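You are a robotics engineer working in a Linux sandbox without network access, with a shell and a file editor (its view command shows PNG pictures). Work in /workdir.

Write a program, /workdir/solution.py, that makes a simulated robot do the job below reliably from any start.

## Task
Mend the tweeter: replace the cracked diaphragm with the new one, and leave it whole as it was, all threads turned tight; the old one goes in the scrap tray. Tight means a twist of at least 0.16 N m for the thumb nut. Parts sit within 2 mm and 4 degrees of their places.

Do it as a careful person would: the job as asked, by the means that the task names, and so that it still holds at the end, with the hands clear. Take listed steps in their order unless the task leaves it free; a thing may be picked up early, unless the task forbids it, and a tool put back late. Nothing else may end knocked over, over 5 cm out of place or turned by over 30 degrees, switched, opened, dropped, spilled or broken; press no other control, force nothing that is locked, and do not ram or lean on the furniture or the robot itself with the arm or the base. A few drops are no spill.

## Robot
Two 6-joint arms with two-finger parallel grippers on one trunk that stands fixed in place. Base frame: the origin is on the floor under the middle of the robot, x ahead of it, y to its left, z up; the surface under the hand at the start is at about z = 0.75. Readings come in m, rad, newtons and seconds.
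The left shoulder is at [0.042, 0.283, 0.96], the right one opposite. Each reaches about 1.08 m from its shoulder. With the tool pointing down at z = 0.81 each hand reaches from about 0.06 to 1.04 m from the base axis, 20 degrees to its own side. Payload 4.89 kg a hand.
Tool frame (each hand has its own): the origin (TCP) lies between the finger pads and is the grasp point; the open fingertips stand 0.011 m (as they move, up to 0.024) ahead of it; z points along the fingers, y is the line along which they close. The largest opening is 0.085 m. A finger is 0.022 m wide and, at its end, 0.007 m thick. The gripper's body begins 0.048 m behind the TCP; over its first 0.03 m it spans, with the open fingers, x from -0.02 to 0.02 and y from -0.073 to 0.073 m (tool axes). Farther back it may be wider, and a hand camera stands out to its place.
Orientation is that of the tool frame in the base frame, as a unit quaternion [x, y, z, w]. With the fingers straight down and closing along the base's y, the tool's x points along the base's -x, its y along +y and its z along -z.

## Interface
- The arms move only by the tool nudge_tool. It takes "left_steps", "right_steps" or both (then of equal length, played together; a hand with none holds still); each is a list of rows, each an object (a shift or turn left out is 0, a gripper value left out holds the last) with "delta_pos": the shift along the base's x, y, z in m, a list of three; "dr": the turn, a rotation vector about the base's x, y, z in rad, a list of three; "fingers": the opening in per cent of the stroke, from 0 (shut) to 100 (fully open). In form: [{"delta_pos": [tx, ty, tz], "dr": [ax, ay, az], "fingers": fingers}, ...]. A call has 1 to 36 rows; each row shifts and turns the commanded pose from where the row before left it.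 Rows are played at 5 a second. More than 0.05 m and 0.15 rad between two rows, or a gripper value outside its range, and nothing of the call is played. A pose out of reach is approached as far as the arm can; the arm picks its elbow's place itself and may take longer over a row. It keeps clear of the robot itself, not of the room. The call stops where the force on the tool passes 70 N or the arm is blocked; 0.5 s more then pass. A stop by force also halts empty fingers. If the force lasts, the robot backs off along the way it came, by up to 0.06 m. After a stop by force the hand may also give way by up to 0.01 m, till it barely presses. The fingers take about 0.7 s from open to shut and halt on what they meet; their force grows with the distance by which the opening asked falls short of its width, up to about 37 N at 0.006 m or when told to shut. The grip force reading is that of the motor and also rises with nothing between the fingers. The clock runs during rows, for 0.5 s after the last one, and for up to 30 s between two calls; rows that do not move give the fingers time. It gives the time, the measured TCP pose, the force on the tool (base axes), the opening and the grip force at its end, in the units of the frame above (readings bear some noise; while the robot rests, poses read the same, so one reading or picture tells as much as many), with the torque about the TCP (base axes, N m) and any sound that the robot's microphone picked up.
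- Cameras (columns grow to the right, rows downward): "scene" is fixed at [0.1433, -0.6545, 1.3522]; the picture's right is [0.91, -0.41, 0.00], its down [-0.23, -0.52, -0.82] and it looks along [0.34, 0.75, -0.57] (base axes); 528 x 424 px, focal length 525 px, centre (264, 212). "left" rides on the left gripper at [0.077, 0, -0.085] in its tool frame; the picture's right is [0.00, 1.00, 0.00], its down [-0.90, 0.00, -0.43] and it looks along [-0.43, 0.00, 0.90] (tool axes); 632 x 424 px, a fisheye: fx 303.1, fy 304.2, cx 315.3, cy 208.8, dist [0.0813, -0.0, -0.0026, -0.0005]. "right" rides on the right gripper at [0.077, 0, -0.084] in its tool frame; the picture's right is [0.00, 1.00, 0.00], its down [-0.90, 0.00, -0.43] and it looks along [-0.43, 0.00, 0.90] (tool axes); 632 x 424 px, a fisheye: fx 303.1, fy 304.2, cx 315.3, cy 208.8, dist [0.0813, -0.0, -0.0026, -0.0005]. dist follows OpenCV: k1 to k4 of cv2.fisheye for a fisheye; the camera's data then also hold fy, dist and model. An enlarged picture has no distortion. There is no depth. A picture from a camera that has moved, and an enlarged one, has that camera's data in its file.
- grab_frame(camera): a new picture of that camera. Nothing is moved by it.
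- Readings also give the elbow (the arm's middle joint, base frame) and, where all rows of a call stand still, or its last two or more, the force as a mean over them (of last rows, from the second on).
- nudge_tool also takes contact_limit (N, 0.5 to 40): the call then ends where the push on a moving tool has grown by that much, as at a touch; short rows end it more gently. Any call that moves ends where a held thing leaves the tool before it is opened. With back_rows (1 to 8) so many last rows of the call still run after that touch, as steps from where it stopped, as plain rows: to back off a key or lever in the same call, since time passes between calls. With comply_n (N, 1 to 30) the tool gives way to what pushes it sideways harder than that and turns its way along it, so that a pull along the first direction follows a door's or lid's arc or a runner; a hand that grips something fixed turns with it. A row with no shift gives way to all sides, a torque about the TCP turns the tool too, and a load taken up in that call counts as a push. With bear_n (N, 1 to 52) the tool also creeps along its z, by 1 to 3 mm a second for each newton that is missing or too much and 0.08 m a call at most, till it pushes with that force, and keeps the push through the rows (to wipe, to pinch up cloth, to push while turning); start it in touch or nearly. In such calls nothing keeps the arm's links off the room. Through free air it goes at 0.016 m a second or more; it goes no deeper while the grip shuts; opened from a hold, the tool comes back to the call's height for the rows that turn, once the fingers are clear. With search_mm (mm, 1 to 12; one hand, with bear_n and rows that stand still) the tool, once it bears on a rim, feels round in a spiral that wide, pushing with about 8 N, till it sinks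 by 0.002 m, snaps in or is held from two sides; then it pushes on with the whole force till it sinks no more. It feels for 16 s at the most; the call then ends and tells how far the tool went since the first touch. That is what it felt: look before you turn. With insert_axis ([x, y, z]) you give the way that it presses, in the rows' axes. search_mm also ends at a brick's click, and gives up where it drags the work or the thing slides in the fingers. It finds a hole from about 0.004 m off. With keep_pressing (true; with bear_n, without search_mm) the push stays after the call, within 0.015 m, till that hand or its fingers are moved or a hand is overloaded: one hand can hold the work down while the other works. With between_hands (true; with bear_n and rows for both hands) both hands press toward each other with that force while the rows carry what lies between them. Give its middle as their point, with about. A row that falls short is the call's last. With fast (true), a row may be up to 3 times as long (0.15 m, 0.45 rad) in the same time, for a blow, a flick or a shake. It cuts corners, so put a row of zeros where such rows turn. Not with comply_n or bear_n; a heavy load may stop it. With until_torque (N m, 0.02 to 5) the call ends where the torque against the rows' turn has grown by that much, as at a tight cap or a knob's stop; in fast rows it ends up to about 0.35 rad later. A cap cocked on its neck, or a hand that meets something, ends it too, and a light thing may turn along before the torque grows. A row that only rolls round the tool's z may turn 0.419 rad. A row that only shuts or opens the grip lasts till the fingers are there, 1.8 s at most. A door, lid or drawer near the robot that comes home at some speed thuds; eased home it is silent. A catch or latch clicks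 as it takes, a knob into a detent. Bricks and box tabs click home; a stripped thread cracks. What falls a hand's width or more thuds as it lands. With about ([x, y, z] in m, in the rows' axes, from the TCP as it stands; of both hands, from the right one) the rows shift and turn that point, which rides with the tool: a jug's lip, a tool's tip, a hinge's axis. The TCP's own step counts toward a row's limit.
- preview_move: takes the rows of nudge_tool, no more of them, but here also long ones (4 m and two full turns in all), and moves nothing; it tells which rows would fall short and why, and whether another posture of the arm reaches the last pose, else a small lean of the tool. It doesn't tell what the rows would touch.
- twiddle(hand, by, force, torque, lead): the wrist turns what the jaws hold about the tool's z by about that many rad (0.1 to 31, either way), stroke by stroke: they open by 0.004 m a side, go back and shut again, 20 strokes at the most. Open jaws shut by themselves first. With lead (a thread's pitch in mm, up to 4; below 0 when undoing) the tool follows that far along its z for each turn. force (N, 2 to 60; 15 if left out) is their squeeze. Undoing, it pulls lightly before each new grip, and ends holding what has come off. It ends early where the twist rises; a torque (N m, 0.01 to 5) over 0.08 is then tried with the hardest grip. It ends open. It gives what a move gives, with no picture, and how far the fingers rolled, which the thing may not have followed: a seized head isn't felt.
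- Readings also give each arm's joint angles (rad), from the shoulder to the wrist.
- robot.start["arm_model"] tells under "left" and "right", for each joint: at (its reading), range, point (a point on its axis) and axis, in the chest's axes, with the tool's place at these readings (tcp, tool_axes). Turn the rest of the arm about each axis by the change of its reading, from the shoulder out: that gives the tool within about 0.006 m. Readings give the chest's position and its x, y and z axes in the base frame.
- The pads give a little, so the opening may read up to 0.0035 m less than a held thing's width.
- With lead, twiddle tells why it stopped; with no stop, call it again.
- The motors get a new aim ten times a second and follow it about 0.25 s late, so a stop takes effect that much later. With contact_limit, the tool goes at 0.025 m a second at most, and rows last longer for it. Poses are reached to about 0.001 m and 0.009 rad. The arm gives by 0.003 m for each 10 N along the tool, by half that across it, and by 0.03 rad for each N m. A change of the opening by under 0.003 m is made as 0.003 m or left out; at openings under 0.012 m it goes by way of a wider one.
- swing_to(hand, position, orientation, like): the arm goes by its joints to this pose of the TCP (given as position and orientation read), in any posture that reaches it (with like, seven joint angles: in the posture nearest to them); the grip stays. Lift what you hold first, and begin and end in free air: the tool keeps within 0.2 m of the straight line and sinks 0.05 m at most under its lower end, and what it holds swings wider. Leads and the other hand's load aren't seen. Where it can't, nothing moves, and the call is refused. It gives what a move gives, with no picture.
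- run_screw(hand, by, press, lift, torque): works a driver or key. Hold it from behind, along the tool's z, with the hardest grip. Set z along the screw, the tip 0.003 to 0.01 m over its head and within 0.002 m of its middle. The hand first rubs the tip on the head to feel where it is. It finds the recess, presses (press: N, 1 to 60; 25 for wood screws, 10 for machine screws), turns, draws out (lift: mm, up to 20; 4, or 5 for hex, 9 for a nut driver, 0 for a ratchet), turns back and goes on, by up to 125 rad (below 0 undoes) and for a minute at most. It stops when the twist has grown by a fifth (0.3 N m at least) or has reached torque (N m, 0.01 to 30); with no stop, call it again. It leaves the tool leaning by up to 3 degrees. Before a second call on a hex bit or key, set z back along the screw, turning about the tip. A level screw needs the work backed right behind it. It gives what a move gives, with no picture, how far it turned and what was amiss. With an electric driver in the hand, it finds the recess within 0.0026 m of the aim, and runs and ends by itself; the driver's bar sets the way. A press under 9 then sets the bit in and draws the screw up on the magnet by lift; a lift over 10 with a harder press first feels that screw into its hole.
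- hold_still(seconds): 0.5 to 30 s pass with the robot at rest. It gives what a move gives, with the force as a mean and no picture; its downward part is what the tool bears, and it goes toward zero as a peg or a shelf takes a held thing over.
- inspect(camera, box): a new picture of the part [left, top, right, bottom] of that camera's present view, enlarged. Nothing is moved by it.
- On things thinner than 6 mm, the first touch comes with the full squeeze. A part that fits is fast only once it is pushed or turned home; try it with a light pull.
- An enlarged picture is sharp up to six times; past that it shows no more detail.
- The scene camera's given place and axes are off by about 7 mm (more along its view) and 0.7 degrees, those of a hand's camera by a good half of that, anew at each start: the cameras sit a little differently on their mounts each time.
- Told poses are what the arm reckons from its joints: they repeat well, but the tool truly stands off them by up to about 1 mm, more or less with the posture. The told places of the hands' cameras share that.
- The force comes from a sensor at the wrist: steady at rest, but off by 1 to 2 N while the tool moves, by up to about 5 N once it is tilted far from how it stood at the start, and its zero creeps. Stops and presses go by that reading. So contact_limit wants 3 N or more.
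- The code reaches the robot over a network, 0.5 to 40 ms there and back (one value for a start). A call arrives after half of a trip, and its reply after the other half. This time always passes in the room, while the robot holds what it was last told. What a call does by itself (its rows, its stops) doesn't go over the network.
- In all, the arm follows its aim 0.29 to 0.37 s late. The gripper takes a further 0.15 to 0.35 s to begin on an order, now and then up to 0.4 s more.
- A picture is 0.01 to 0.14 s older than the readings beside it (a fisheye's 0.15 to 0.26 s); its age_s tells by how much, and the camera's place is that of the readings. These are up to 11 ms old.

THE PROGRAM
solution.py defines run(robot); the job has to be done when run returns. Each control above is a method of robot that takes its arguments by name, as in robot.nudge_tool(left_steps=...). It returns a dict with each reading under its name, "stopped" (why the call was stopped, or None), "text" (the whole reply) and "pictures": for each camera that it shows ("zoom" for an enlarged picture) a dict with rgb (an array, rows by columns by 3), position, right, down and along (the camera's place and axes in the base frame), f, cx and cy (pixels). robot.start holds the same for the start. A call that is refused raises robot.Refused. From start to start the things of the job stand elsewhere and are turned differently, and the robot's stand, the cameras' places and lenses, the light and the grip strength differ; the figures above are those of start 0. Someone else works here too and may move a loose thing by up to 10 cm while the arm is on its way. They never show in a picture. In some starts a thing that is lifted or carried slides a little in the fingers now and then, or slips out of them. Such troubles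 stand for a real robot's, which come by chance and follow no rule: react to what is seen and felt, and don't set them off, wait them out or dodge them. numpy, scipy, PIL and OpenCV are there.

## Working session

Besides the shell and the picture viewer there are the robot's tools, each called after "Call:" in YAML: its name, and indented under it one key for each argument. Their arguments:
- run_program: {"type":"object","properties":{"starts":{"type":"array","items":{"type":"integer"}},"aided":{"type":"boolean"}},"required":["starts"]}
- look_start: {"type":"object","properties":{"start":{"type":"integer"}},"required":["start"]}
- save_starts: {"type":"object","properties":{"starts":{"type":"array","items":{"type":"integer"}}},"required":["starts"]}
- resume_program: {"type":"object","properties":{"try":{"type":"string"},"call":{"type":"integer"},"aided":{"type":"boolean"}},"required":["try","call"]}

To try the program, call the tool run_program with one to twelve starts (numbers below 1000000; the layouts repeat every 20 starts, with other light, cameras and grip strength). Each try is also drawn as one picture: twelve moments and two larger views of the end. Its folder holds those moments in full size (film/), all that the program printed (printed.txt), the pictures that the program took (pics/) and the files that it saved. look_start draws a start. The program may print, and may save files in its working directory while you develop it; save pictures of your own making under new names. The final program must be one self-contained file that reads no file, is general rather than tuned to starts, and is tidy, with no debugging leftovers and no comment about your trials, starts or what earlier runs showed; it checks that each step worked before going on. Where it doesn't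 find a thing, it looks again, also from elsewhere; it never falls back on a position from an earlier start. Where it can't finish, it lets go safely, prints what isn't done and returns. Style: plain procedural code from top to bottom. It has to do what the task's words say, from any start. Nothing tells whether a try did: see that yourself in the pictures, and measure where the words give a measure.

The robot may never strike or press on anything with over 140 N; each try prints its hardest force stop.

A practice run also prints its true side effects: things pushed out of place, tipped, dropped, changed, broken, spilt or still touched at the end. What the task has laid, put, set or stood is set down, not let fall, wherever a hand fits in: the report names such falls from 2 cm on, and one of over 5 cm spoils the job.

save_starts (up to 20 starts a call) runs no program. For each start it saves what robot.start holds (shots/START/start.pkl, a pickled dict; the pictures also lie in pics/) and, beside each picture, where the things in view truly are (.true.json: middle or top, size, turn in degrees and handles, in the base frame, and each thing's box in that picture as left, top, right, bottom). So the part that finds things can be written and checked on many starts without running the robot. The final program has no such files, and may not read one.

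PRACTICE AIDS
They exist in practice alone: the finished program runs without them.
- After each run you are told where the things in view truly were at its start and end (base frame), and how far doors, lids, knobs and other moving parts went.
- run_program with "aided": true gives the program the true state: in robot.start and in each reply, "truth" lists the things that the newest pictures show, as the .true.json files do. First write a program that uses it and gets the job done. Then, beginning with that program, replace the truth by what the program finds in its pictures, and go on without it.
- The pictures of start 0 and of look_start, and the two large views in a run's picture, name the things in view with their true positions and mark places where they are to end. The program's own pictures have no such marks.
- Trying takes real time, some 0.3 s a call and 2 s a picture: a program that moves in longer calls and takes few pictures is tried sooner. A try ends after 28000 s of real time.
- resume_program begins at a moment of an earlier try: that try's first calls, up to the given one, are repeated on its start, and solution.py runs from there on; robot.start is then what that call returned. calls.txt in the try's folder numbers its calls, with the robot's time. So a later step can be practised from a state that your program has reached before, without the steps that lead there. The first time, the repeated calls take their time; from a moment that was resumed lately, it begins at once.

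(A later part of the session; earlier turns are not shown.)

```bash
cd /workdir; python3 -c "
import json,numpy as np
np.set_printoptions(precision=1,suppress=True,linewidth=200)
L=json.load(open('runs/012_start5/log.json'))
for ax in (1,0):
    A=[l for l in L if l[0]==f'ax{ax}']
    print('cmd',np.array([l[1][ax]*1e3 for l in A]))
    for k in range(3): print('err',k,np.array([(l[2][k]-l[1][k])*1e3 for l in A]))
for l in L:
    if not l[0].startswith('ax'): print(l[0],np.array(l[1])*1e3,(np.array(l[2])-l[1])*1e3,np.degrees(l[3]), end=' | ' if l[0]!='up' else '\n')
"
```

```text
cmd [ 0.   0.2  0.4  0.6  0.8  1.   1.2  1.4  1.6  1.8  2.   2.2  2.4  2.2  2.   1.8  1.6  1.4  1.2  1.   0.8  0.6  0.4  0.2  0.  -0.2 -0.4 -0.6 -0.8 -1.  -1.2 -1.4 -1.6 -1.8 -2.  -2.2 -2.4 -2.2 -2.
 -1.8 -1.6 -1.4 -1.2 -1.  -0.8 -0.6 -0.4 -0.2  0. ]
err 0 [-0.3 -0.2 -0.2 -0.2 -0.3 -0.3 -0.3 -0.3 -0.3 -0.3  0.4  0.4 -0.6 -0.7 -0.7  0.4 -0.3 -0.3 -0.3 -0.3 -0.3 -0.3  0.3 -0.5 -0.5 -0.5 -0.5 -0.5 -0.5 -0.5 -0.5 -0.4 -0.4 -0.4 -0.4 -0.4 -0.4 -0.4 -0.4
 -0.4 -0.4 -0.4 -0.4 -0.4 -0.6 -0.7 -0.7 -0.7 -0.7]
err 1 [ 0.2  0.  -0.2 -0.4  0.9  0.6  0.4  0.2  0.  -0.1  0.4  0.2  0.9  1.   1.2  0.7 -0.1  0.1  0.3  0.5  0.7  0.9  0.6 -0.3  0.   0.2  0.4  0.6  0.8  1.  -0.1  0.2  0.4  0.6  0.8  1.   1.2  1.   0.8
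  0.6  0.4  0.2  0.  -0.2  0.9  0.7  0.5  0.3  0.1]
err 2 [-0.1 -0.1 -0.1 -0.1 -0.1 -0.1 -0.1 -0.1 -0.1 -0.1  0.   0.  -0.1 -0.1 -0.1 -0.2 -0.2 -0.2 -0.2 -0.2 -0.2 -0.2  0.   0.   0.   0.   0.   0.   0.   0.   0.1  0.1  0.1  0.1  0.1  0.1  0.1  0.1  0.1
  0.1  0.1  0.1  0.1  0.1 -0.1 -0.1 -0.1 -0.1 -0.1]
cmd [ 0.   0.2  0.4  0.6  0.8  1.   1.2  1.4  1.6  1.8  2.   2.2  2.4  2.2  2.   1.8  1.6  1.4  1.2  1.   0.8  0.6  0.4  0.2  0.  -0.2 -0.4 -0.6 -0.8 -1.  -1.2 -1.4 -1.6 -1.8 -2.  -2.2 -2.4 -2.2 -2.
 -1.8 -1.6 -1.4 -1.2 -1.  -0.8 -0.6 -0.4 -0.2  0. ]
err 0 [-0.7 -0.9 -1.1 -0.3 -0.5 -0.  -0.2 -0.4 -0.6 -0.8 -0.4 -0.6  0.2  0.4  0.6 -0.3 -0.1 -0.4 -0.2 -0.   0.2  0.4 -0.2 -0.  -0.6 -0.4 -0.2 -0.   0.2 -0.3 -0.2 -0.  -0.5 -0.2 -0.1 -0.3 -0.2 -0.4 -0.6
 -0.1 -0.3 -0.5 -0.1 -0.3 -0.5 -0.7 -0.3 -0.5 -0.7]
err 1 [ 0.1  0.1  0.1  1.   0.9  0.   0.   0.   0.   0.   0.8  0.8  0.3  0.4  0.4  1.   0.9  0.4  0.4  0.4  0.4  0.4  0.9  0.9  0.   0.   0.   0.   0.   0.9  0.9  0.9  0.2  0.3  0.2  0.8  0.8  0.8  0.8
 -0.2 -0.2 -0.2  0.8  0.8  0.8  0.8  0.   0.1  0.1]
err 2 [-0.1 -0.1 -0.1 -0.3 -0.3 -0.2 -0.2 -0.2 -0.2 -0.2 -0.1 -0.1 -0.2 -0.2 -0.2 -0.2 -0.2 -0.1 -0.1 -0.1 -0.1 -0.1 -0.2 -0.2  0.   0.1  0.1  0.1  0.1 -0.1 -0.2 -0.1 -0.4 -0.4 -0.3  0.   0.   0.   0.
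 -0.1  0.   0.   0.1  0.1  0.1  0.  -0.2 -0.1 -0.1]
off [ 0. 20.  0.] [-0.2  0.7 -0.1] [-0.1  0.   0. ] | back [0. 0. 0.] [-0.7  0.2 -0.1] [ 0.1 -0.1  0. ] | wait [0. 0. 0.] [-0.7  0.1 -0.1] [ 0.  -0.1  0. ] | down [  0.   0. -20.] [-0.5  0.4  0.4] [0. 0. 0.] | up [0. 0. 0.] [-0.6  0.5 -0.1] [ 0.  -0.1  0. ]
off [  0. -20.   0.] [-0.4  0.2 -0.1] [0.1 0.  0. ] | back [0. 0. 0.] [-0.3  0.7 -0.1] [-0.1 -0.1  0. ] | wait [0. 0. 0.] [-0.5  0.6 -0.1] [ 0.  -0.1  0. ] | down [  0.   0. -20.] [-0.6  0.5 -0.6] [ 0.  -0.1  0. ] | up [0. 0. 0.] [-0.7  0.7 -0.1] [ 0.  -0.1  0. ]
off [20.  0.  0.] [-0.8  0.8  0.3] [0. 0. 0.] | back [0. 0. 0.] [-0.  0.  0.] [ 0.  -0.1  0. ] | wait [0. 0. 0.] [-0.1  0.   0.1] [ 0.  -0.1  0. ] | down [  0.   0. -20.] [-0.4  0.4 -0.4] [ 0.  -0.1  0. ] | up [0. 0. 0.] [-0.7  0.5  0. ] [ 0.  -0.1  0. ]
off [-20.   0.   0.] [ 0.1  0.6 -0.4] [ 0.  -0.1  0. ] | back [0. 0. 0.] [-0.6  0.4  0.1] [0. 0. 0.] | wait [0. 0. 0.] [-0.6  0.4  0.1] [ 0.  -0.1  0. ] | down [  0.   0. -20.] [-0.6  0.4  0.2] [0. 0. 0.] | up [0. 0. 0.] [-0.6  0.4  0.4] [ 0.  -0.1  0. ]
off [ 0.  0. 20.] [-0.4  0.1  0.1] [ 0.  -0.1  0. ] | back [0. 0. 0.] [-0.6  0.1  0. ] [0. 0. 0.] | wait [0. 0. 0.] [-0.5  0.1  0.1] [ 0.  -0.1  0. ] | down [  0.   0. -20.] [-0.2 -0.2 -0.3] [ 0.  -0.1  0. ] | up [0. 0. 0.] [-0.3  0.1 -0.4] [ 0.  -0.1  0. ]
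off [  0.   0. -20.] [-0.1  0.  -0.2] [0. 0. 0.] | back [0. 0. 0.] [-0.4  0.1 -0.2] [ 0.  -0.1  0. ] | wait [0. 0. 0.] [-0.4  0.1 -0.3] [ 0.  -0.1  0. ] | down [  0.   0. -20.] [-0.3  0.   0.3] [0. 0. 0.] | up [0. 0. 0.] [-0.3 -0.1  0. ] [ 0.  -0.1  0. ]
off [  0. 100.   0.] [0.1 0.3 0.1] [-0.3 -0.1  0. ] | back [0. 0. 0.] [-0.6  0.6 -0.3] [0.3 0.  0. ] | wait [0. 0. 0.] [-0.4  0.6 -0.3] [ 0.  -0.1  0. ] | down [  0.   0. -20.] [-0.4  0.5  0.5] [0. 0. 0.] | up [0. 0. 0.] [-0.5  0.7 -0.1] [ 0.  -0.1  0. ]
off [   0. -100.    0.] [-0.6  0.3 -0.1] [ 0.2 -0.1  0. ] | back [0. 0. 0.] [-1.   0.4 -0.3] [-0.3 -0.1  0. ] | wait [0. 0. 0.] [-0.5  0.8 -0.3] [ 0.  -0.1  0. ] | down [  0.   0. -20.] [-0.3  0.5  0.1] [ 0.  -0.1  0. ] | up [0. 0. 0.] [-0.5  0.8  0. ] [ 0.  -0.1  0. ]
off [0. 3. 0.] [-0.5  0.4  0.2] [ 0.  -0.1  0. ] | back [0. 0. 0.] [-0.4  0.7 -0.1] [0. 0. 0.] | wait [0. 0. 0.] [-0.3  0.7  0. ] [ 0.  -0.1  0. ] | down [  0.   0. -20.] [-0.6  0.6 -0.4] [ 0.  -0.1  0. ] | up [0. 0. 0.] [-0.5  0.7 -0.3] [ 0.  -0.1  0. ]
off [ 0. -3.  0.] [-0.7  0.7 -0.3] [0. 0. 0.] | back [0. 0. 0.] [-0.1  0.  -0.4] [ 0.  -0.1  0. ] | wait [0. 0. 0.] [-0.1  0.  -0.4] [ 0.  -0.1  0. ] | down [  0.   0. -20.] [-0.3  0.4 -0.2] [ 0.  -0.1  0. ] | up [0. 0. 0.] [-0.7  0.5 -0.5] [ 0.  -0.1  0. ]
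```

```bash
cd /workdir; python3 -c "
import pickle,numpy as np
for n in ('wide','cal0','cal2'):
    p=pickle.load(open(f'runs/011_start5/{n}.pkl','rb'))
    print({k:(v if k not in('rgb','truth') else getattr(v,'shape',None)) for k,v in p.items()})
for t in p['truth']:
    if any(k in t['name'] for k in ('nut','cover','magnet','diaph','board','tray')): print(t)
s=pickle.load(open('shots/0/start.pkl','rb')); print(s.keys()); print(s['text'][:300])
p=pickle.load(open(f'runs/008_start5/pad1.pkl','rb'))
for t in p['truth']:
    if any(k in t['name'] for k in ('pad','ring','diaph')): print(t)
"
```

```text
{'position': array([0.3021, 0.1298, 1.1848]), 'right': array([-4.e-04,  1.e+00, -0.e+00]), 'down': array([9.015e-01, 4.000e-04, 4.328e-01]), 'along': array([ 4.328e-01,  2.000e-04, -9.015e-01]), 'f': 303.1, 'cx': 315.3, 'cy': 208.8, 'fy': 304.2, 'dist': array([ 0.0813, -0.    , -0.0026, -0.0005]), 'model': 'fisheye', 'age_s': 0.202, 'rgb': (424, 632, 3), 'tcp': array([0.379 , 0.1304, 1.1001]), 'quat': array([0.       , 0.9999995, 0.       , 0.001    ]), 'truth': None, 'gap': 0.0852}
{'position': array([0.3147, 0.1303, 1.0446]), 'right': array([-2.e-04,  1.e+00, -5.e-04]), 'down': array([9.019e-01, 4.000e-04, 4.319e-01]), 'along': array([ 4.319e-01, -3.000e-04, -9.019e-01]), 'f': 552.1, 'cx': 316.6, 'cy': 289.2, 'age_s': 0.189, 'rgb': (632, 632, 3), 'tcp': array([0.3914, 0.1304, 0.96  ]), 'quat': array([0., 1., 0., 0.]), 'truth': None, 'gap': 0.0852}
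{'position': array([0.392 , 0.0535, 0.9949]), 'right': array([-1.e+00,  8.e-04,  8.e-04]), 'down': array([0.0011, 0.9027, 0.4303]), 'along': array([-4.000e-04,  4.303e-01, -9.027e-01]), 'f': 552.1, 'cx': 316.6, 'cy': 289.2, 'age_s': 0.175, 'rgb': (632, 632, 3), 'tcp': array([0.3919, 0.1308, 0.91  ]), 'quat': array([-0.70610522,  0.70810552,  0.00100015, -0.00100015]), 'truth': None, 'gap': 0.0852}
{'name': 'new diaphragm', 'centre': [0.437, 0.002, 0.768], 'size': [0.05, 0.05, 0.017], 'yaw': -90.0, 'tilt': 0, 'foot_top_z': [0.76, 0.777]}
{'name': 'tweeter cover', 'centre': [0.392, 0.13, 0.822], 'size': [0.1, 0.1, 0.049], 'yaw': -90.0, 'tilt': 0, 'foot_top_z': [0.798, 0.847]}
{'name': 'thumb nut', 'centre': [0.429, 0.13, 0.846], 'size': [0.023, 0.023, 0.021], 'yaw': -90.0, 'tilt': 0, 'foot_top_z': [0.836, 0.857]}
{'name': 'thumb nut', 'centre': [0.374, 0.162, 0.846], 'size': [0.023, 0.023, 0.021], 'yaw': -90.0, 'tilt': 0, 'foot_top_z': [0.836, 0.857]}
{'name': 'thumb nut', 'centre': [0.374, 0.098, 0.846], 'size': [0.023, 0.023, 0.021], 'yaw': -90.0, 'tilt': 0, 'foot_top_z': [0.836, 0.857]}
{'name': 'scrap tray', 'top': [0.377, -0.115, 0.764], 'size': [0.104, 0.104], 'yaw': -90.0}
{'name': 'tweeter magnet', 'centre': [0.392, 0.13, 0.804], 'size': [0.104, 0.104, 0.088], 'yaw': -90.0, 'tilt': 0, 'foot_top_z': [0.76, 0.848]}
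{'name': 'repair work board', 'centre': [0.392, 0.13, 0.758], 'size': [0.64, 0.21, 0.016], 'yaw': -90.0, 'tilt': 0, 'foot_top_z': [0.75, 0.766]}
{'name': 'scrap tray', 'centre': [0.377, -0.115, 0.772], 'size': [0.11, 0.11, 0.024], 'yaw': -90.0, 'tilt': 0, 'foot_top_z': [0.76, 0.784]}
dict_keys(['stopped', 'text', 't', 'left_position', 'left_orientation', 'left_contact_force', 'left_wrist_torque', 'left_finger_gap', 'left_gripper_force', 'left_joint angles', 'left_elbow', 'right_position', 'right_orientation', 'right_contact_force', 'right_wrist_torque', 'right_finger_gap', 'right_gripper_force', 'right_joint angles', 'right_elbow', 'chest position', 'chest axes', 'pictures', 'arm_model'])
t: 0.0
left_position: [0.6851, 0.2007, 1.0124]
left_orientation: [0.001, 1.0, 0.001, -0.002]
left_contact_force: [0.0, 0.0, 0.0]
left_wrist_torque: [0.0, 0.0, 0.0]
left_finger_gap: 0.0851
left_gripper_force: 0.1
left_joint angles: [0.134, 0.41, 0.0, 1.407, 1.812, 1.573, 0.133]
left_elbow: [0.2271, 0
{'name': 'new diaphragm', 'centre': [0.437, 0.002, 0.768], 'size': [0.05, 0.05, 0.017], 'yaw': -90.0, 'tilt': 0, 'foot_top_z': [0.76, 0.777]}
{'name': 'spacer ring', 'centre': [0.392, 0.13, 0.815], 'size': [0.05, 0.05, 0.014], 'yaw': -90.0, 'tilt': 0, 'foot_top_z': [0.808, 0.822]}
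{'name': 'damping pad', 'centre': [0.391, 0.129, 0.865], 'size': [0.042, 0.042, 0.013], 'yaw': -90.0, 'tilt': 1, 'foot_top_z': [0.858, 0.872]}
{'name': 'cracked diaphragm', 'centre': [0.392, 0.13, 0.806], 'size': [0.05, 0.05, 0.017], 'yaw': -90.0, 'tilt': 0, 'foot_top_z': [0.798, 0.815]}
```

```bash
cd /workdir; cat > dev/v0.py <<'EOF'
import numpy as np, cv2, pickle, glob
from scipy.spatial.transform import Rotation as Rot
from scipy.optimize import least_squares
np.set_printoptions(precision=4, suppress=True, linewidth=180)
def load(n): return pickle.load(open(n + '.pkl', 'rb'))
def camera(p, mount):
    axes = np.array([p['right'], p['down'], p['along']]).T
    return p['position'] + axes @ mount[:3], axes @ Rot.from_rotvec(mount[3:]).as_matrix()
def project(p, pts, mount):
    o, A = camera(p, mount)
    q = (pts - o) @ A
    if p.get('model') == 'fisheye':
        r = np.hypot(q[..., 0], q[..., 1]) + 1e-9
        th = np.arctan2(r, q[..., 2]); k = p['dist']
        s = th * (1 + k[0] * th**2 + k[1] * th**4 + k[2] * th**6 + k[3] * th**8) / r
    else: s = 1 / np.maximum(q[..., 2], 1e-3)
    return np.stack([p['cx'] + p['f'] * s * q[..., 0], p['cy'] + p.get('fy', p['f']) * s * q[..., 1]], -1)
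def sample(p, pts, mount):
    uv = project(p, pts, mount).astype(np.float32)
    return cv2.remap(p['rgb'].astype(np.float32), uv[..., 0], uv[..., 1], cv2.INTER_LINEAR, borderMode=cv2.BORDER_REPLICATE)
def plan(p, c, half, res, mount):
    g = np.arange(-half, half + res / 2, res)
    X, Y = np.meshgrid(c[0] + g, c[1] + g, indexing='ij')
    return sample(p, np.stack([X, Y, np.full_like(X, c[2])], -1), mount)
def polar(p, c, radii, mount, n=96):
    a = np.arange(n) * 2 * np.pi / n
    u = np.stack([np.cos(a), np.sin(a), 0 * a], -1)
    return sample(p, np.array(c) + u[:, None] * radii[None, :, None], mount), u
def edges(p, c, r, w, mount, n=96, res=0.0001):
    radii = np.arange(r - w, r + w + res / 2, res)
    im, u = polar(p, c, radii, mount, n)
    im = cv2.GaussianBlur(np.sqrt(im + 4), (0, 0), sigmaX=1.5, sigmaY=0.1)
    g = np.linalg.norm(np.gradient(im, axis=1), axis=2)
    k = g.argmax(1)
    ok = (k > 1) & (k < len(radii) - 2)
    return u[ok], radii[k][ok], g.max(1)[ok]
def fit(p, c, r, mount, w=0.0015, free=False):
    c = np.array(c, float)
    for it in range(3):
        u, d, s = edges(p, c, r, w, mount)
        res = least_squares(lambda x: (d - r - u[:, :2] @ x[:2] - (x[2] if free else 0)) * 1e3, np.zeros(3), loss='cauchy', f_scale=0.2)
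        c[:2] += res.x[:2]
        if free: r += res.x[2]
    return c, r, np.sum(np.abs(res.fun) < 0.35) / 96
EOF
cat > dev/t1.py <<'EOF'
from v0 import *
m = np.zeros(6)
rows = []
for s in (5, 3, 10):
    row = []
    for k in range(5):
        p = load(f'/workdir/runs/011_start{s}/cal{k}')
        for t in p['truth']:
            if t['name'] == 'tweeter cover': C = np.array(t['centre'])
        im = plan(p, [*C[:2], 0.857], 0.065, 0.00035, m)
        row.append(im)
    rows.append(np.hstack(row))
cv2.imwrite('/workdir/pics/m.png', np.vstack(rows)[:, :, ::-1])
EOF
cd dev; python3 t1.py
```

```text
[ WARN:0@0.500] global loadsave.cpp:1063 imwrite_ Unsupported depth image for selected encoder is fallbacked to CV_8U.
```

View /workdir/pics/m.png

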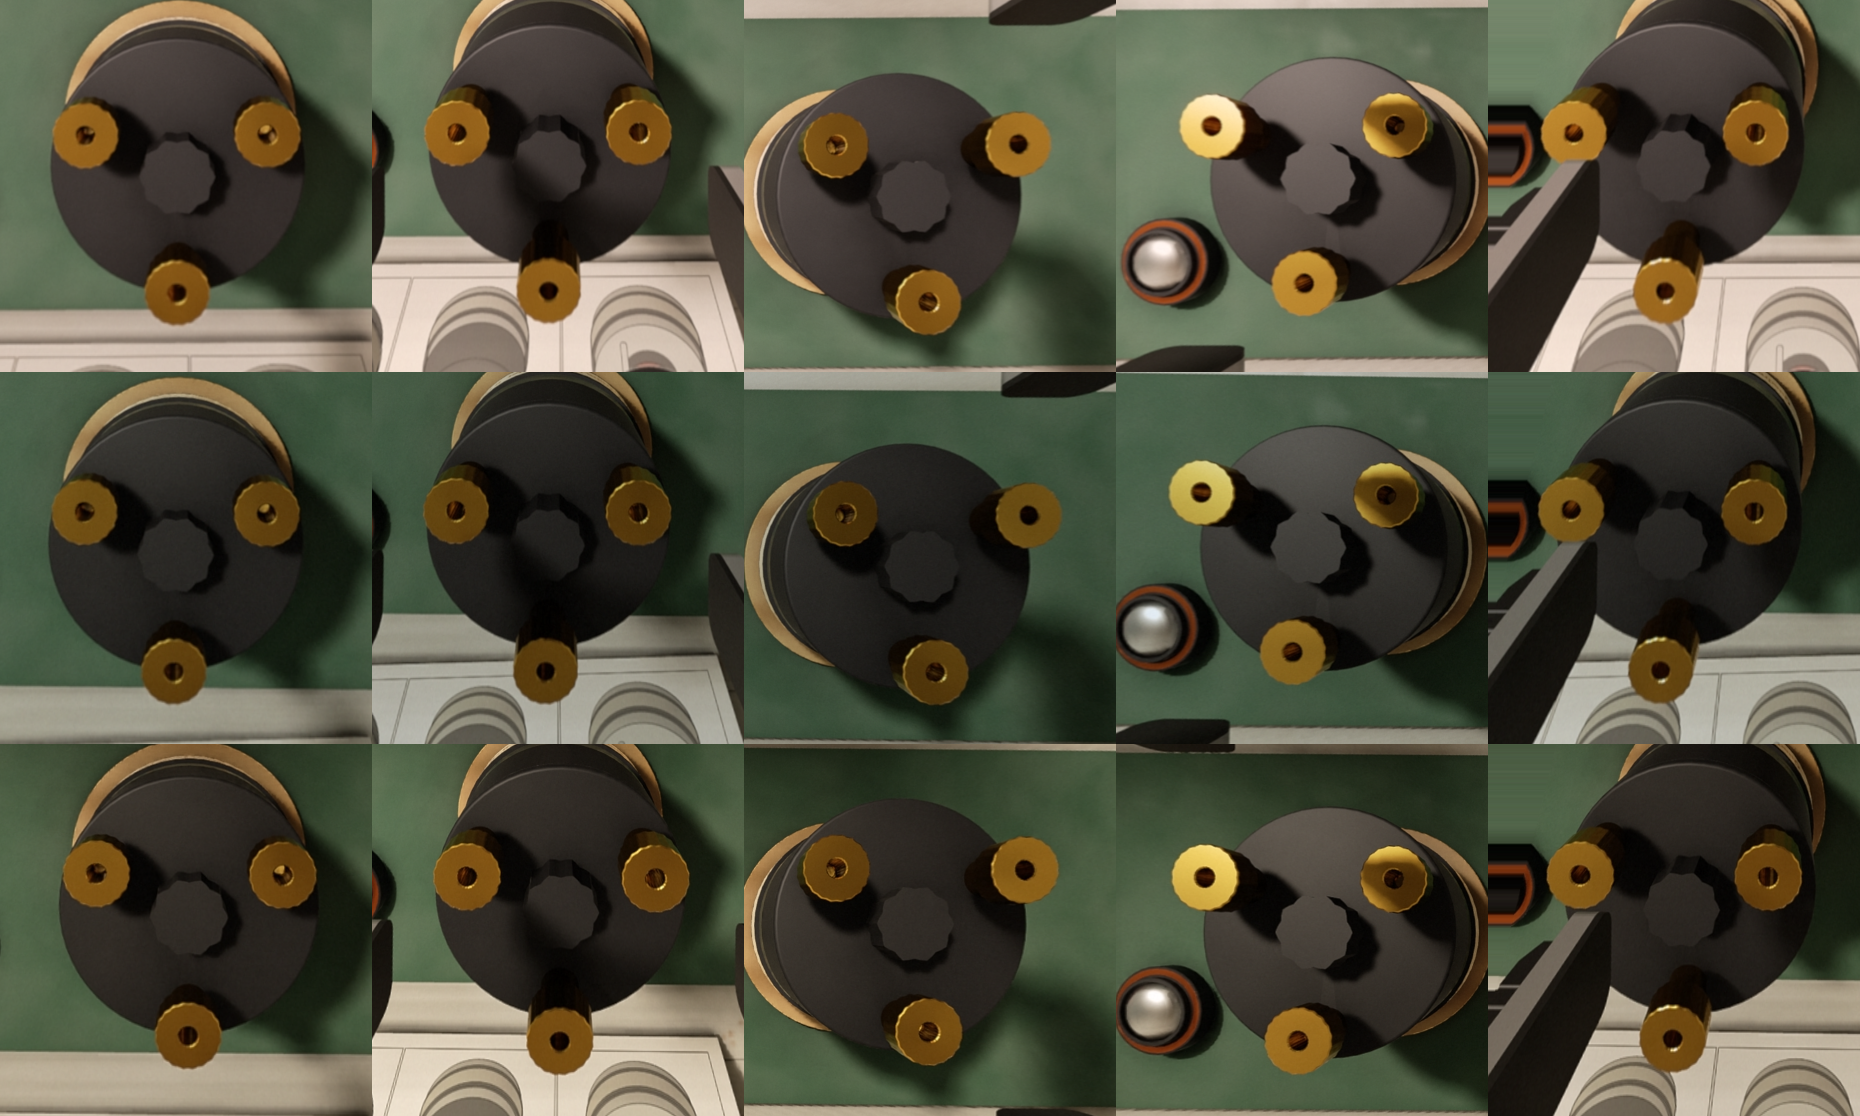

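```bash
cd /workdir/dev; cat >> v0.py <<'EOF'
def circle_map(p, c, half, circles, res, mount):
    total = 0
    for r, dz in circles:
        m = int(np.ceil(r / res)) + 2; n = int(round(half / res))
        im = plan(p, np.array(c) + [0, 0, dz], (n + m) * res, res, mount)
        im = cv2.GaussianBlur(np.sqrt(im + 4), (0, 0), 0.8)
        gx, gy = np.gradient(im, axis=(0, 1))
        norm = (gx * gx + gy * gy).sum(2) + 0.1
        a, b = (gx * gx - gy * gy).sum(2) / norm, 2 * (gx * gy).sum(2) / norm
        X, Y = np.mgrid[-m:m + 1, -m:m + 1]
        K = np.maximum(0, 1 - np.abs(np.hypot(X, Y) - r / res)); K /= K.sum()
        t = 2 * np.arctan2(Y, X)
        s = cv2.filter2D(a, -1, K * np.cos(t)) + cv2.filter2D(b, -1, K * np.sin(t))
        total = total + s[m:-m, m:-m]
    return total / len(circles)
def best(p, c, half, circles, res, mount):
    s = circle_map(p, c, half, circles, res, mount)
    i = np.unravel_index(s.argmax(), s.shape)
    return np.array(c) + [*((np.array(i) - s.shape[0] // 2) * res), 0], s.max()
EOF
cat > t2.py <<'EOF'
from v0 import *
import json
M = {}
for s in (5, 3, 10):
    P = [load(f'/workdir/runs/011_start{s}/cal{k}') for k in range(5)]
    C = np.array([t['centre'] for t in P[0]['truth'] if t['name'] == 'tweeter cover'][0])
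    T = np.array([[C[0] + 0.037 * np.cos(a), C[1] + 0.037 * np.sin(a), 0.857] for a in np.radians([0, 120, 240])])
    m = np.zeros(6); N = T.copy()
    for it in range(2):
        obs = []; info = []
        for i, p in enumerate(P):
            for j in range(3):
                c, sc = best(p, N[j], 0.012, [(0.0113, 0), (0.0035, 0)], 0.0004, m)
                c1, r1, q1 = fit(p, c, 0.0113, m, free=True)
                c2, r2, q2 = fit(p, c1, 0.0035, m, w=0.001, free=True)
                info.append([sc, r1 * 1e3, q1, r2 * 1e3, q2, *((c2 - c1)[:2] * 1e3)])
                obs.append((i, j, project(p, c1, m)))
        def res(x):
            n = np.c_[x[6:].reshape(3, 2), [0.857] * 3]
            return np.r_[np.concatenate([project(P[i], n[j], x[:6]) - uv for i, j, uv in obs]), x[:3] / 0.02, x[3:6] / 0.04]
        r = least_squares(res, np.r_[m, N[:, :2].ravel()], loss='soft_l1', x_scale=0.001)
        m = r.x[:6]; N[:, :2] = r.x[6:].reshape(3, 2)
        print(s, 'mount', m[:3] * 1e3, np.degrees(m[3:]), 'rms px', np.sqrt(np.mean(r.fun[:-6]**2)), 'err', ((N - T)[:, :2] * 1e3).round(2).ravel())
    print(np.array(info).mean(0), np.array(info).min(0), np.array(info).max(0), sep='\n')
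    print(r.fun[:-6].round(1))
    cov = np.linalg.inv(r.jac.T @ r.jac) * 0.5**2; print('sd', np.sqrt(np.diag(cov)) * 1e3)
    M[s] = list(m)
json.dump(M, open('mounts.json', 'w'))
EOF
time python3 t2.py
```

```text
5 mount [ 3.7793  1.6804 -0.7521] [ 0.3746 -0.1588 -0.0207] rms px 0.36966547695305274 err [ 0.47  0.02  0.5  -0.25  0.9  -0.25]
5 mount [ 3.7975  1.7263 -0.7085] [ 0.3871 -0.1641 -0.0067] rms px 0.37676623404747317 err [ 0.47  0.01  0.51 -0.26  0.9  -0.23]
[ 0.8666 11.4314  0.9306  3.1746  0.9708 -0.0315 -0.0726]
[ 0.7199 11.2516  0.8229  2.9706  0.8125 -0.2136 -0.2601]
[ 0.9506 11.6198  0.9792  3.2671  1.      0.3329  0.2202]
[ 0.   0.  -0.3 -0.6 -0.4 -0.6  0.1  0.6 -0.1 -0.  -0.3  0.1  0.5 -0.3 -0.4  0.9 -0.2  0.2 -0.2  0.1  0.5  0.1  0.3 -0.1  0.3  0.5 -0.1 -0.6  0.4 -0.2]
sd [0.4652 0.3769 0.3515 2.2094 2.6987 2.2644 0.1359 0.1448 0.1203 0.1004 0.1261 0.1194]
3 mount [ 2.7089 -1.0694 -1.1348] [ 0.4583  0.2654 -0.4723] rms px 0.30973786571046785 err [-0.62 -0.37 -0.26 -0.38 -0.32 -0.22]
3 mount [ 2.7016 -1.047  -1.1313] [ 0.4644  0.2642 -0.4709] rms px 0.30885970397207546 err [-0.62 -0.37 -0.27 -0.38 -0.32 -0.22]
[ 0.8623 11.3902  0.9271  3.2286  0.9632 -0.0379 -0.0631]
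[ 0.698  11.1752  0.8542  3.0667  0.7708 -0.2026 -0.2082]
[ 0.9607 11.5338  0.9896  3.4066  1.      0.2722  0.13  ]
[ 0.   0.2 -0.1 -0.3 -0.2 -0.4 -0.1  0.1  0.  -0.2 -0.6 -0.3  0.3  0.1 -0.2  0.7  0.   0.1 -0.1  0.1  0.2  0.2  0.7 -0.9  0.1  0.4 -0.2 -0.   0.1  0.1]
sd [0.4458 0.3577 0.3295 2.0659 2.5569 2.1194 0.1265 0.1348 0.1105 0.0986 0.1258 0.1217]
10 mount [-2.0859 -0.207   3.6401] [-0.0106  0.1603 -0.4813] rms px 0.3158081928670717 err [-0.69 -0.54 -0.7  -0.43 -0.67 -0.64]
10 mount [-2.0676 -0.203   3.626 ] [-0.0093  0.1548 -0.4801] rms px 0.3273547135954652 err [-0.68 -0.54 -0.69 -0.43 -0.68 -0.64]
[ 0.8755 11.4102  0.9403  3.2872  0.9639 -0.0475 -0.0626]
[ 0.7553 11.1698  0.8542  3.1459  0.8542 -0.2607 -0.1352]
[ 0.9562 11.5301  1.      3.4903  1.      0.2205  0.0136]
[ 0.2  0.3  0.4 -0.  -0.1 -0.2 -0.3 -0.6 -0.2 -0.6 -0.5 -0.5  0.2  0.3 -0.1  0.1  0.1  0.3  0.1  0.2  0.2  0.1  0.4 -0.8 -0.   0.4 -0.2  0.2 -0.2  0.5]
sd [0.4352 0.3451 0.3163 2.0472 2.5752 2.091  0.1235 0.135  0.1112 0.0944 0.1198 0.1183]
real	0m1.932s
user	0m2.077s
sys	0m0.036s
```

```bash
cd /workdir/dev; cat > t3.py <<'EOF'
from v0 import *
import json
m = np.array(json.load(open('mounts.json'))['5'])
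C = np.array([0.3926, 0.1298])
L = [('008_start5/bare', C, 0.798), ('008_start5/bare', C, 0.848), ('008_start5/old0', C, 0.808), ('008_start5/ring0', C, 0.822), ('009_start5/pad', C, 0.831), ('009_start5/cov1', C, 0.836), ('009_start5/cov1', C, 0.848), ('009_start5/new0', C + [0.045, -0.128], 0.770)]
ims = []
for n, c, z in L:
    p = load('/workdir/runs/' + n)
    im = np.clip(plan(p, [*c, z], 0.06, 0.00025, m), 0, 255).astype(np.uint8).copy()
    for r in (0.01, 0.02, 0.03, 0.04, 0.05):
        for a in np.arange(0, 6.28, 0.3927): cv2.circle(im, (int(round(240 + r / 0.00025 * np.cos(a))), int(round(240 + r / 0.00025 * np.sin(a)))), 1, (0, 255, 255), -1)
    cv2.putText(im, f'{n} {z}', (5, 15), 0, 0.5, (255, 255, 0))
    ims.append(im)
cv2.imwrite('/workdir/pics/m.png', np.vstack([np.hstack(ims[:4]), np.hstack(ims[4:])])[:, :, ::-1])
def rep(n, c, z, rs, w=0.001):
    p = load('/workdir/runs/' + n)
    for r in rs:
        c1, r1, q = fit(p, [*c, z], r, m, w=w, free=True)
        print(n, z, 'r', round(r1 * 1e3, 2), 'off', ((c1[:2] - c) * 1e3).round(2), 'q', round(q, 2))
rep('008_start5/bare', C, 0.798, [0.05]); rep('008_start5/bare', C, 0.803, [0.015])
rep('008_start5/old0', C, 0.808, [0.024, 0.020]); rep('009_start5/new3', C, 0.808, [0.024, 0.020]); rep('009_start5/new0', C + [0.045, -0.128], 0.770, [0.024, 0.020])
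rep('008_start5/ring0', C, 0.822, [0.025, 0.0215]); rep('009_start5/pad', C, 0.831, [0.021]); rep('009_start5/cov1', C, 0.836, [0.05])
EOF
python3 t3.py
```

```text
008_start5/bare 0.798 r 50.21 off [ 0.11 -0.45] q 0.97
008_start5/bare 0.803 r 16.0 off [-1.05 -0.38] q 0.82
008_start5/old0 0.808 r 24.24 off [ 0.37 -0.26] q 0.74
008_start5/old0 0.808 r 20.32 off [ 0.13 -0.28] q 0.96
009_start5/new3 0.808 r 24.2 off [0.7  0.01] q 0.73
009_start5/new3 0.808 r 20.29 off [ 0.44 -0.03] q 1.0
009_start5/new0 0.77 r 24.4 off [ 0.31 -0.69] q 0.74
009_start5/new0 0.77 r 20.24 off [-0.1  -0.75] q 0.97
008_start5/ring0 0.822 r 24.89 off [ 0.09 -0.56] q 0.92
008_start5/ring0 0.822 r 21.45 off [ 0.14 -0.71] q 0.86
009_start5/pad 0.831 r 21.21 off [-1.98 -0.37] q 0.86
009_start5/cov1 0.836 r 49.44 off [-0.83 -1.3 ] q 0.83
```

View /workdir/pics/m.png

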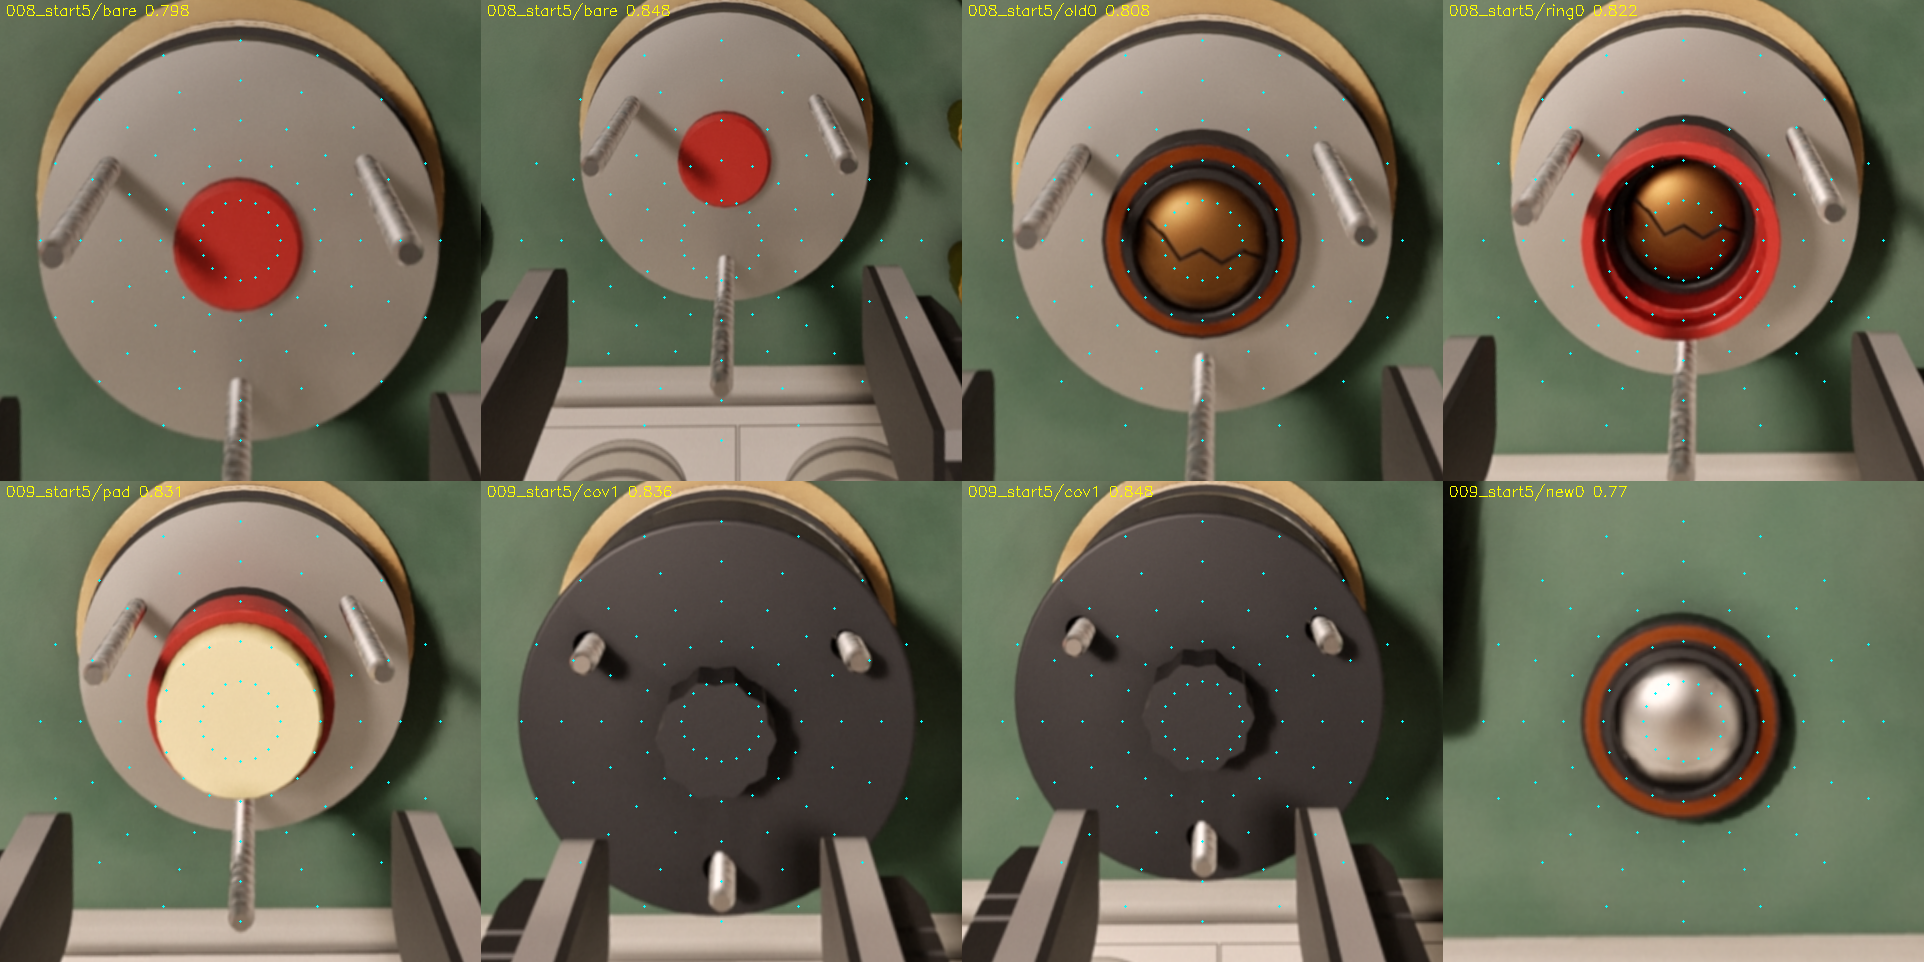

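```bash
cd /workdir/dev; cat > t4.py <<'EOF'
from v0 import *
import json
m = np.array(json.load(open('mounts.json'))['5'])
L = [('009_start5/new1', 'new diaph', 0.010), ('009_start5/new2', 'new diaph', 0.010), ('008_start5/ring1', 'spacer', 0.014), ('008_start5/ring2', 'spacer', 0.014), ('008_start5/pad0', 'damping', 0.013), ('008_start5/pad2', 'damping', 0.013), ('009_start5/cov0', 'tweeter cover', 0.038), ('009_start5/nut0', 'nut', 0.021)]
ims = []
for n, k, h in L:
    p = load('/workdir/runs/' + n)
    ts = [t for t in p['truth'] if k in t['name'] and 'centre' in t]
    t = min(ts, key=lambda t: np.linalg.norm(t['centre'] - p['tcp']))
    c = np.array([t['centre'][0] + 0.0006, t['centre'][1] - 0.0002, t['foot_top_z'][0] + h])
    half = 0.06 if 'cover' in k else 0.03; res = half / 240
    im = np.clip(plan(p, c, half, res, m), 0, 255).astype(np.uint8)[:481, :481].copy()
    for r in (0.01, 0.015, 0.02, 0.025, 0.037, 0.05):
        for a in np.arange(0, 6.28, 0.3927): cv2.circle(im, (int(round(240 + r / res * np.cos(a))), int(round(240 + r / res * np.sin(a)))), 1, (0, 255, 255), -1)
    cv2.putText(im, f'{n}', (5, 15), 0, 0.5, (255, 255, 0))
    ims.append(im); print(n, t, p['tcp'])
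cv2.imwrite('/workdir/pics/m.png', np.vstack([np.hstack(ims[:4]), np.hstack(ims[4:])])[:, :, ::-1])
EOF
python3 t4.py
```

```text
009_start5/new1 {'name': 'new diaphragm', 'centre': [0.437, 0.002, 0.885], 'size': [0.05, 0.05, 0.017], 'yaw': -90.0, 'tilt': 0, 'foot_top_z': [0.877, 0.894]} [0.4375 0.002  0.8998]
009_start5/new2 {'name': 'new diaphragm', 'centre': [0.392, 0.13, 0.807], 'size': [0.05, 0.05, 0.017], 'yaw': -90.0, 'tilt': 0, 'foot_top_z': [0.798, 0.815]} [0.3925 0.1302 0.821 ]
008_start5/ring1 {'name': 'spacer ring', 'centre': [0.392, 0.13, 0.815], 'size': [0.05, 0.05, 0.014], 'yaw': -90.0, 'tilt': 0, 'foot_top_z': [0.808, 0.822]} [0.393  0.13   0.8319]
008_start5/ring2 {'name': 'spacer ring', 'centre': [0.391, 0.13, 0.855], 'size': [0.05, 0.05, 0.014], 'yaw': -90.0, 'tilt': 0, 'foot_top_z': [0.848, 0.862]} [0.3928 0.1302 0.8715]
008_start5/pad0 {'name': 'damping pad', 'centre': [0.392, 0.13, 0.824], 'size': [0.042, 0.042, 0.013], 'yaw': -90.0, 'tilt': 0, 'foot_top_z': [0.818, 0.831]} [0.3919 0.1293 0.8459]
008_start5/pad2 {'name': 'damping pad', 'centre': [0.443, 0.419, 0.767], 'size': [0.042, 0.042, 0.013], 'yaw': -90.0, 'tilt': 1, 'foot_top_z': [0.76, 0.773]} [0.4425 0.4195 0.7879]
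009_start5/cov0 {'name': 'tweeter cover', 'centre': [0.391, 0.129, 0.889], 'size': [0.1, 0.1, 0.049], 'yaw': -92.0, 'tilt': 0, 'foot_top_z': [0.865, 0.914]} [0.3925 0.1299 0.9296]
009_start5/nut0 {'name': 'thumb nut', 'centre': [0.373, 0.162, 0.871], 'size': [0.023, 0.023, 0.021], 'yaw': -123.0, 'tilt': 0, 'foot_top_z': [0.86, 0.881]} [0.3736 0.1621 0.8958]
```

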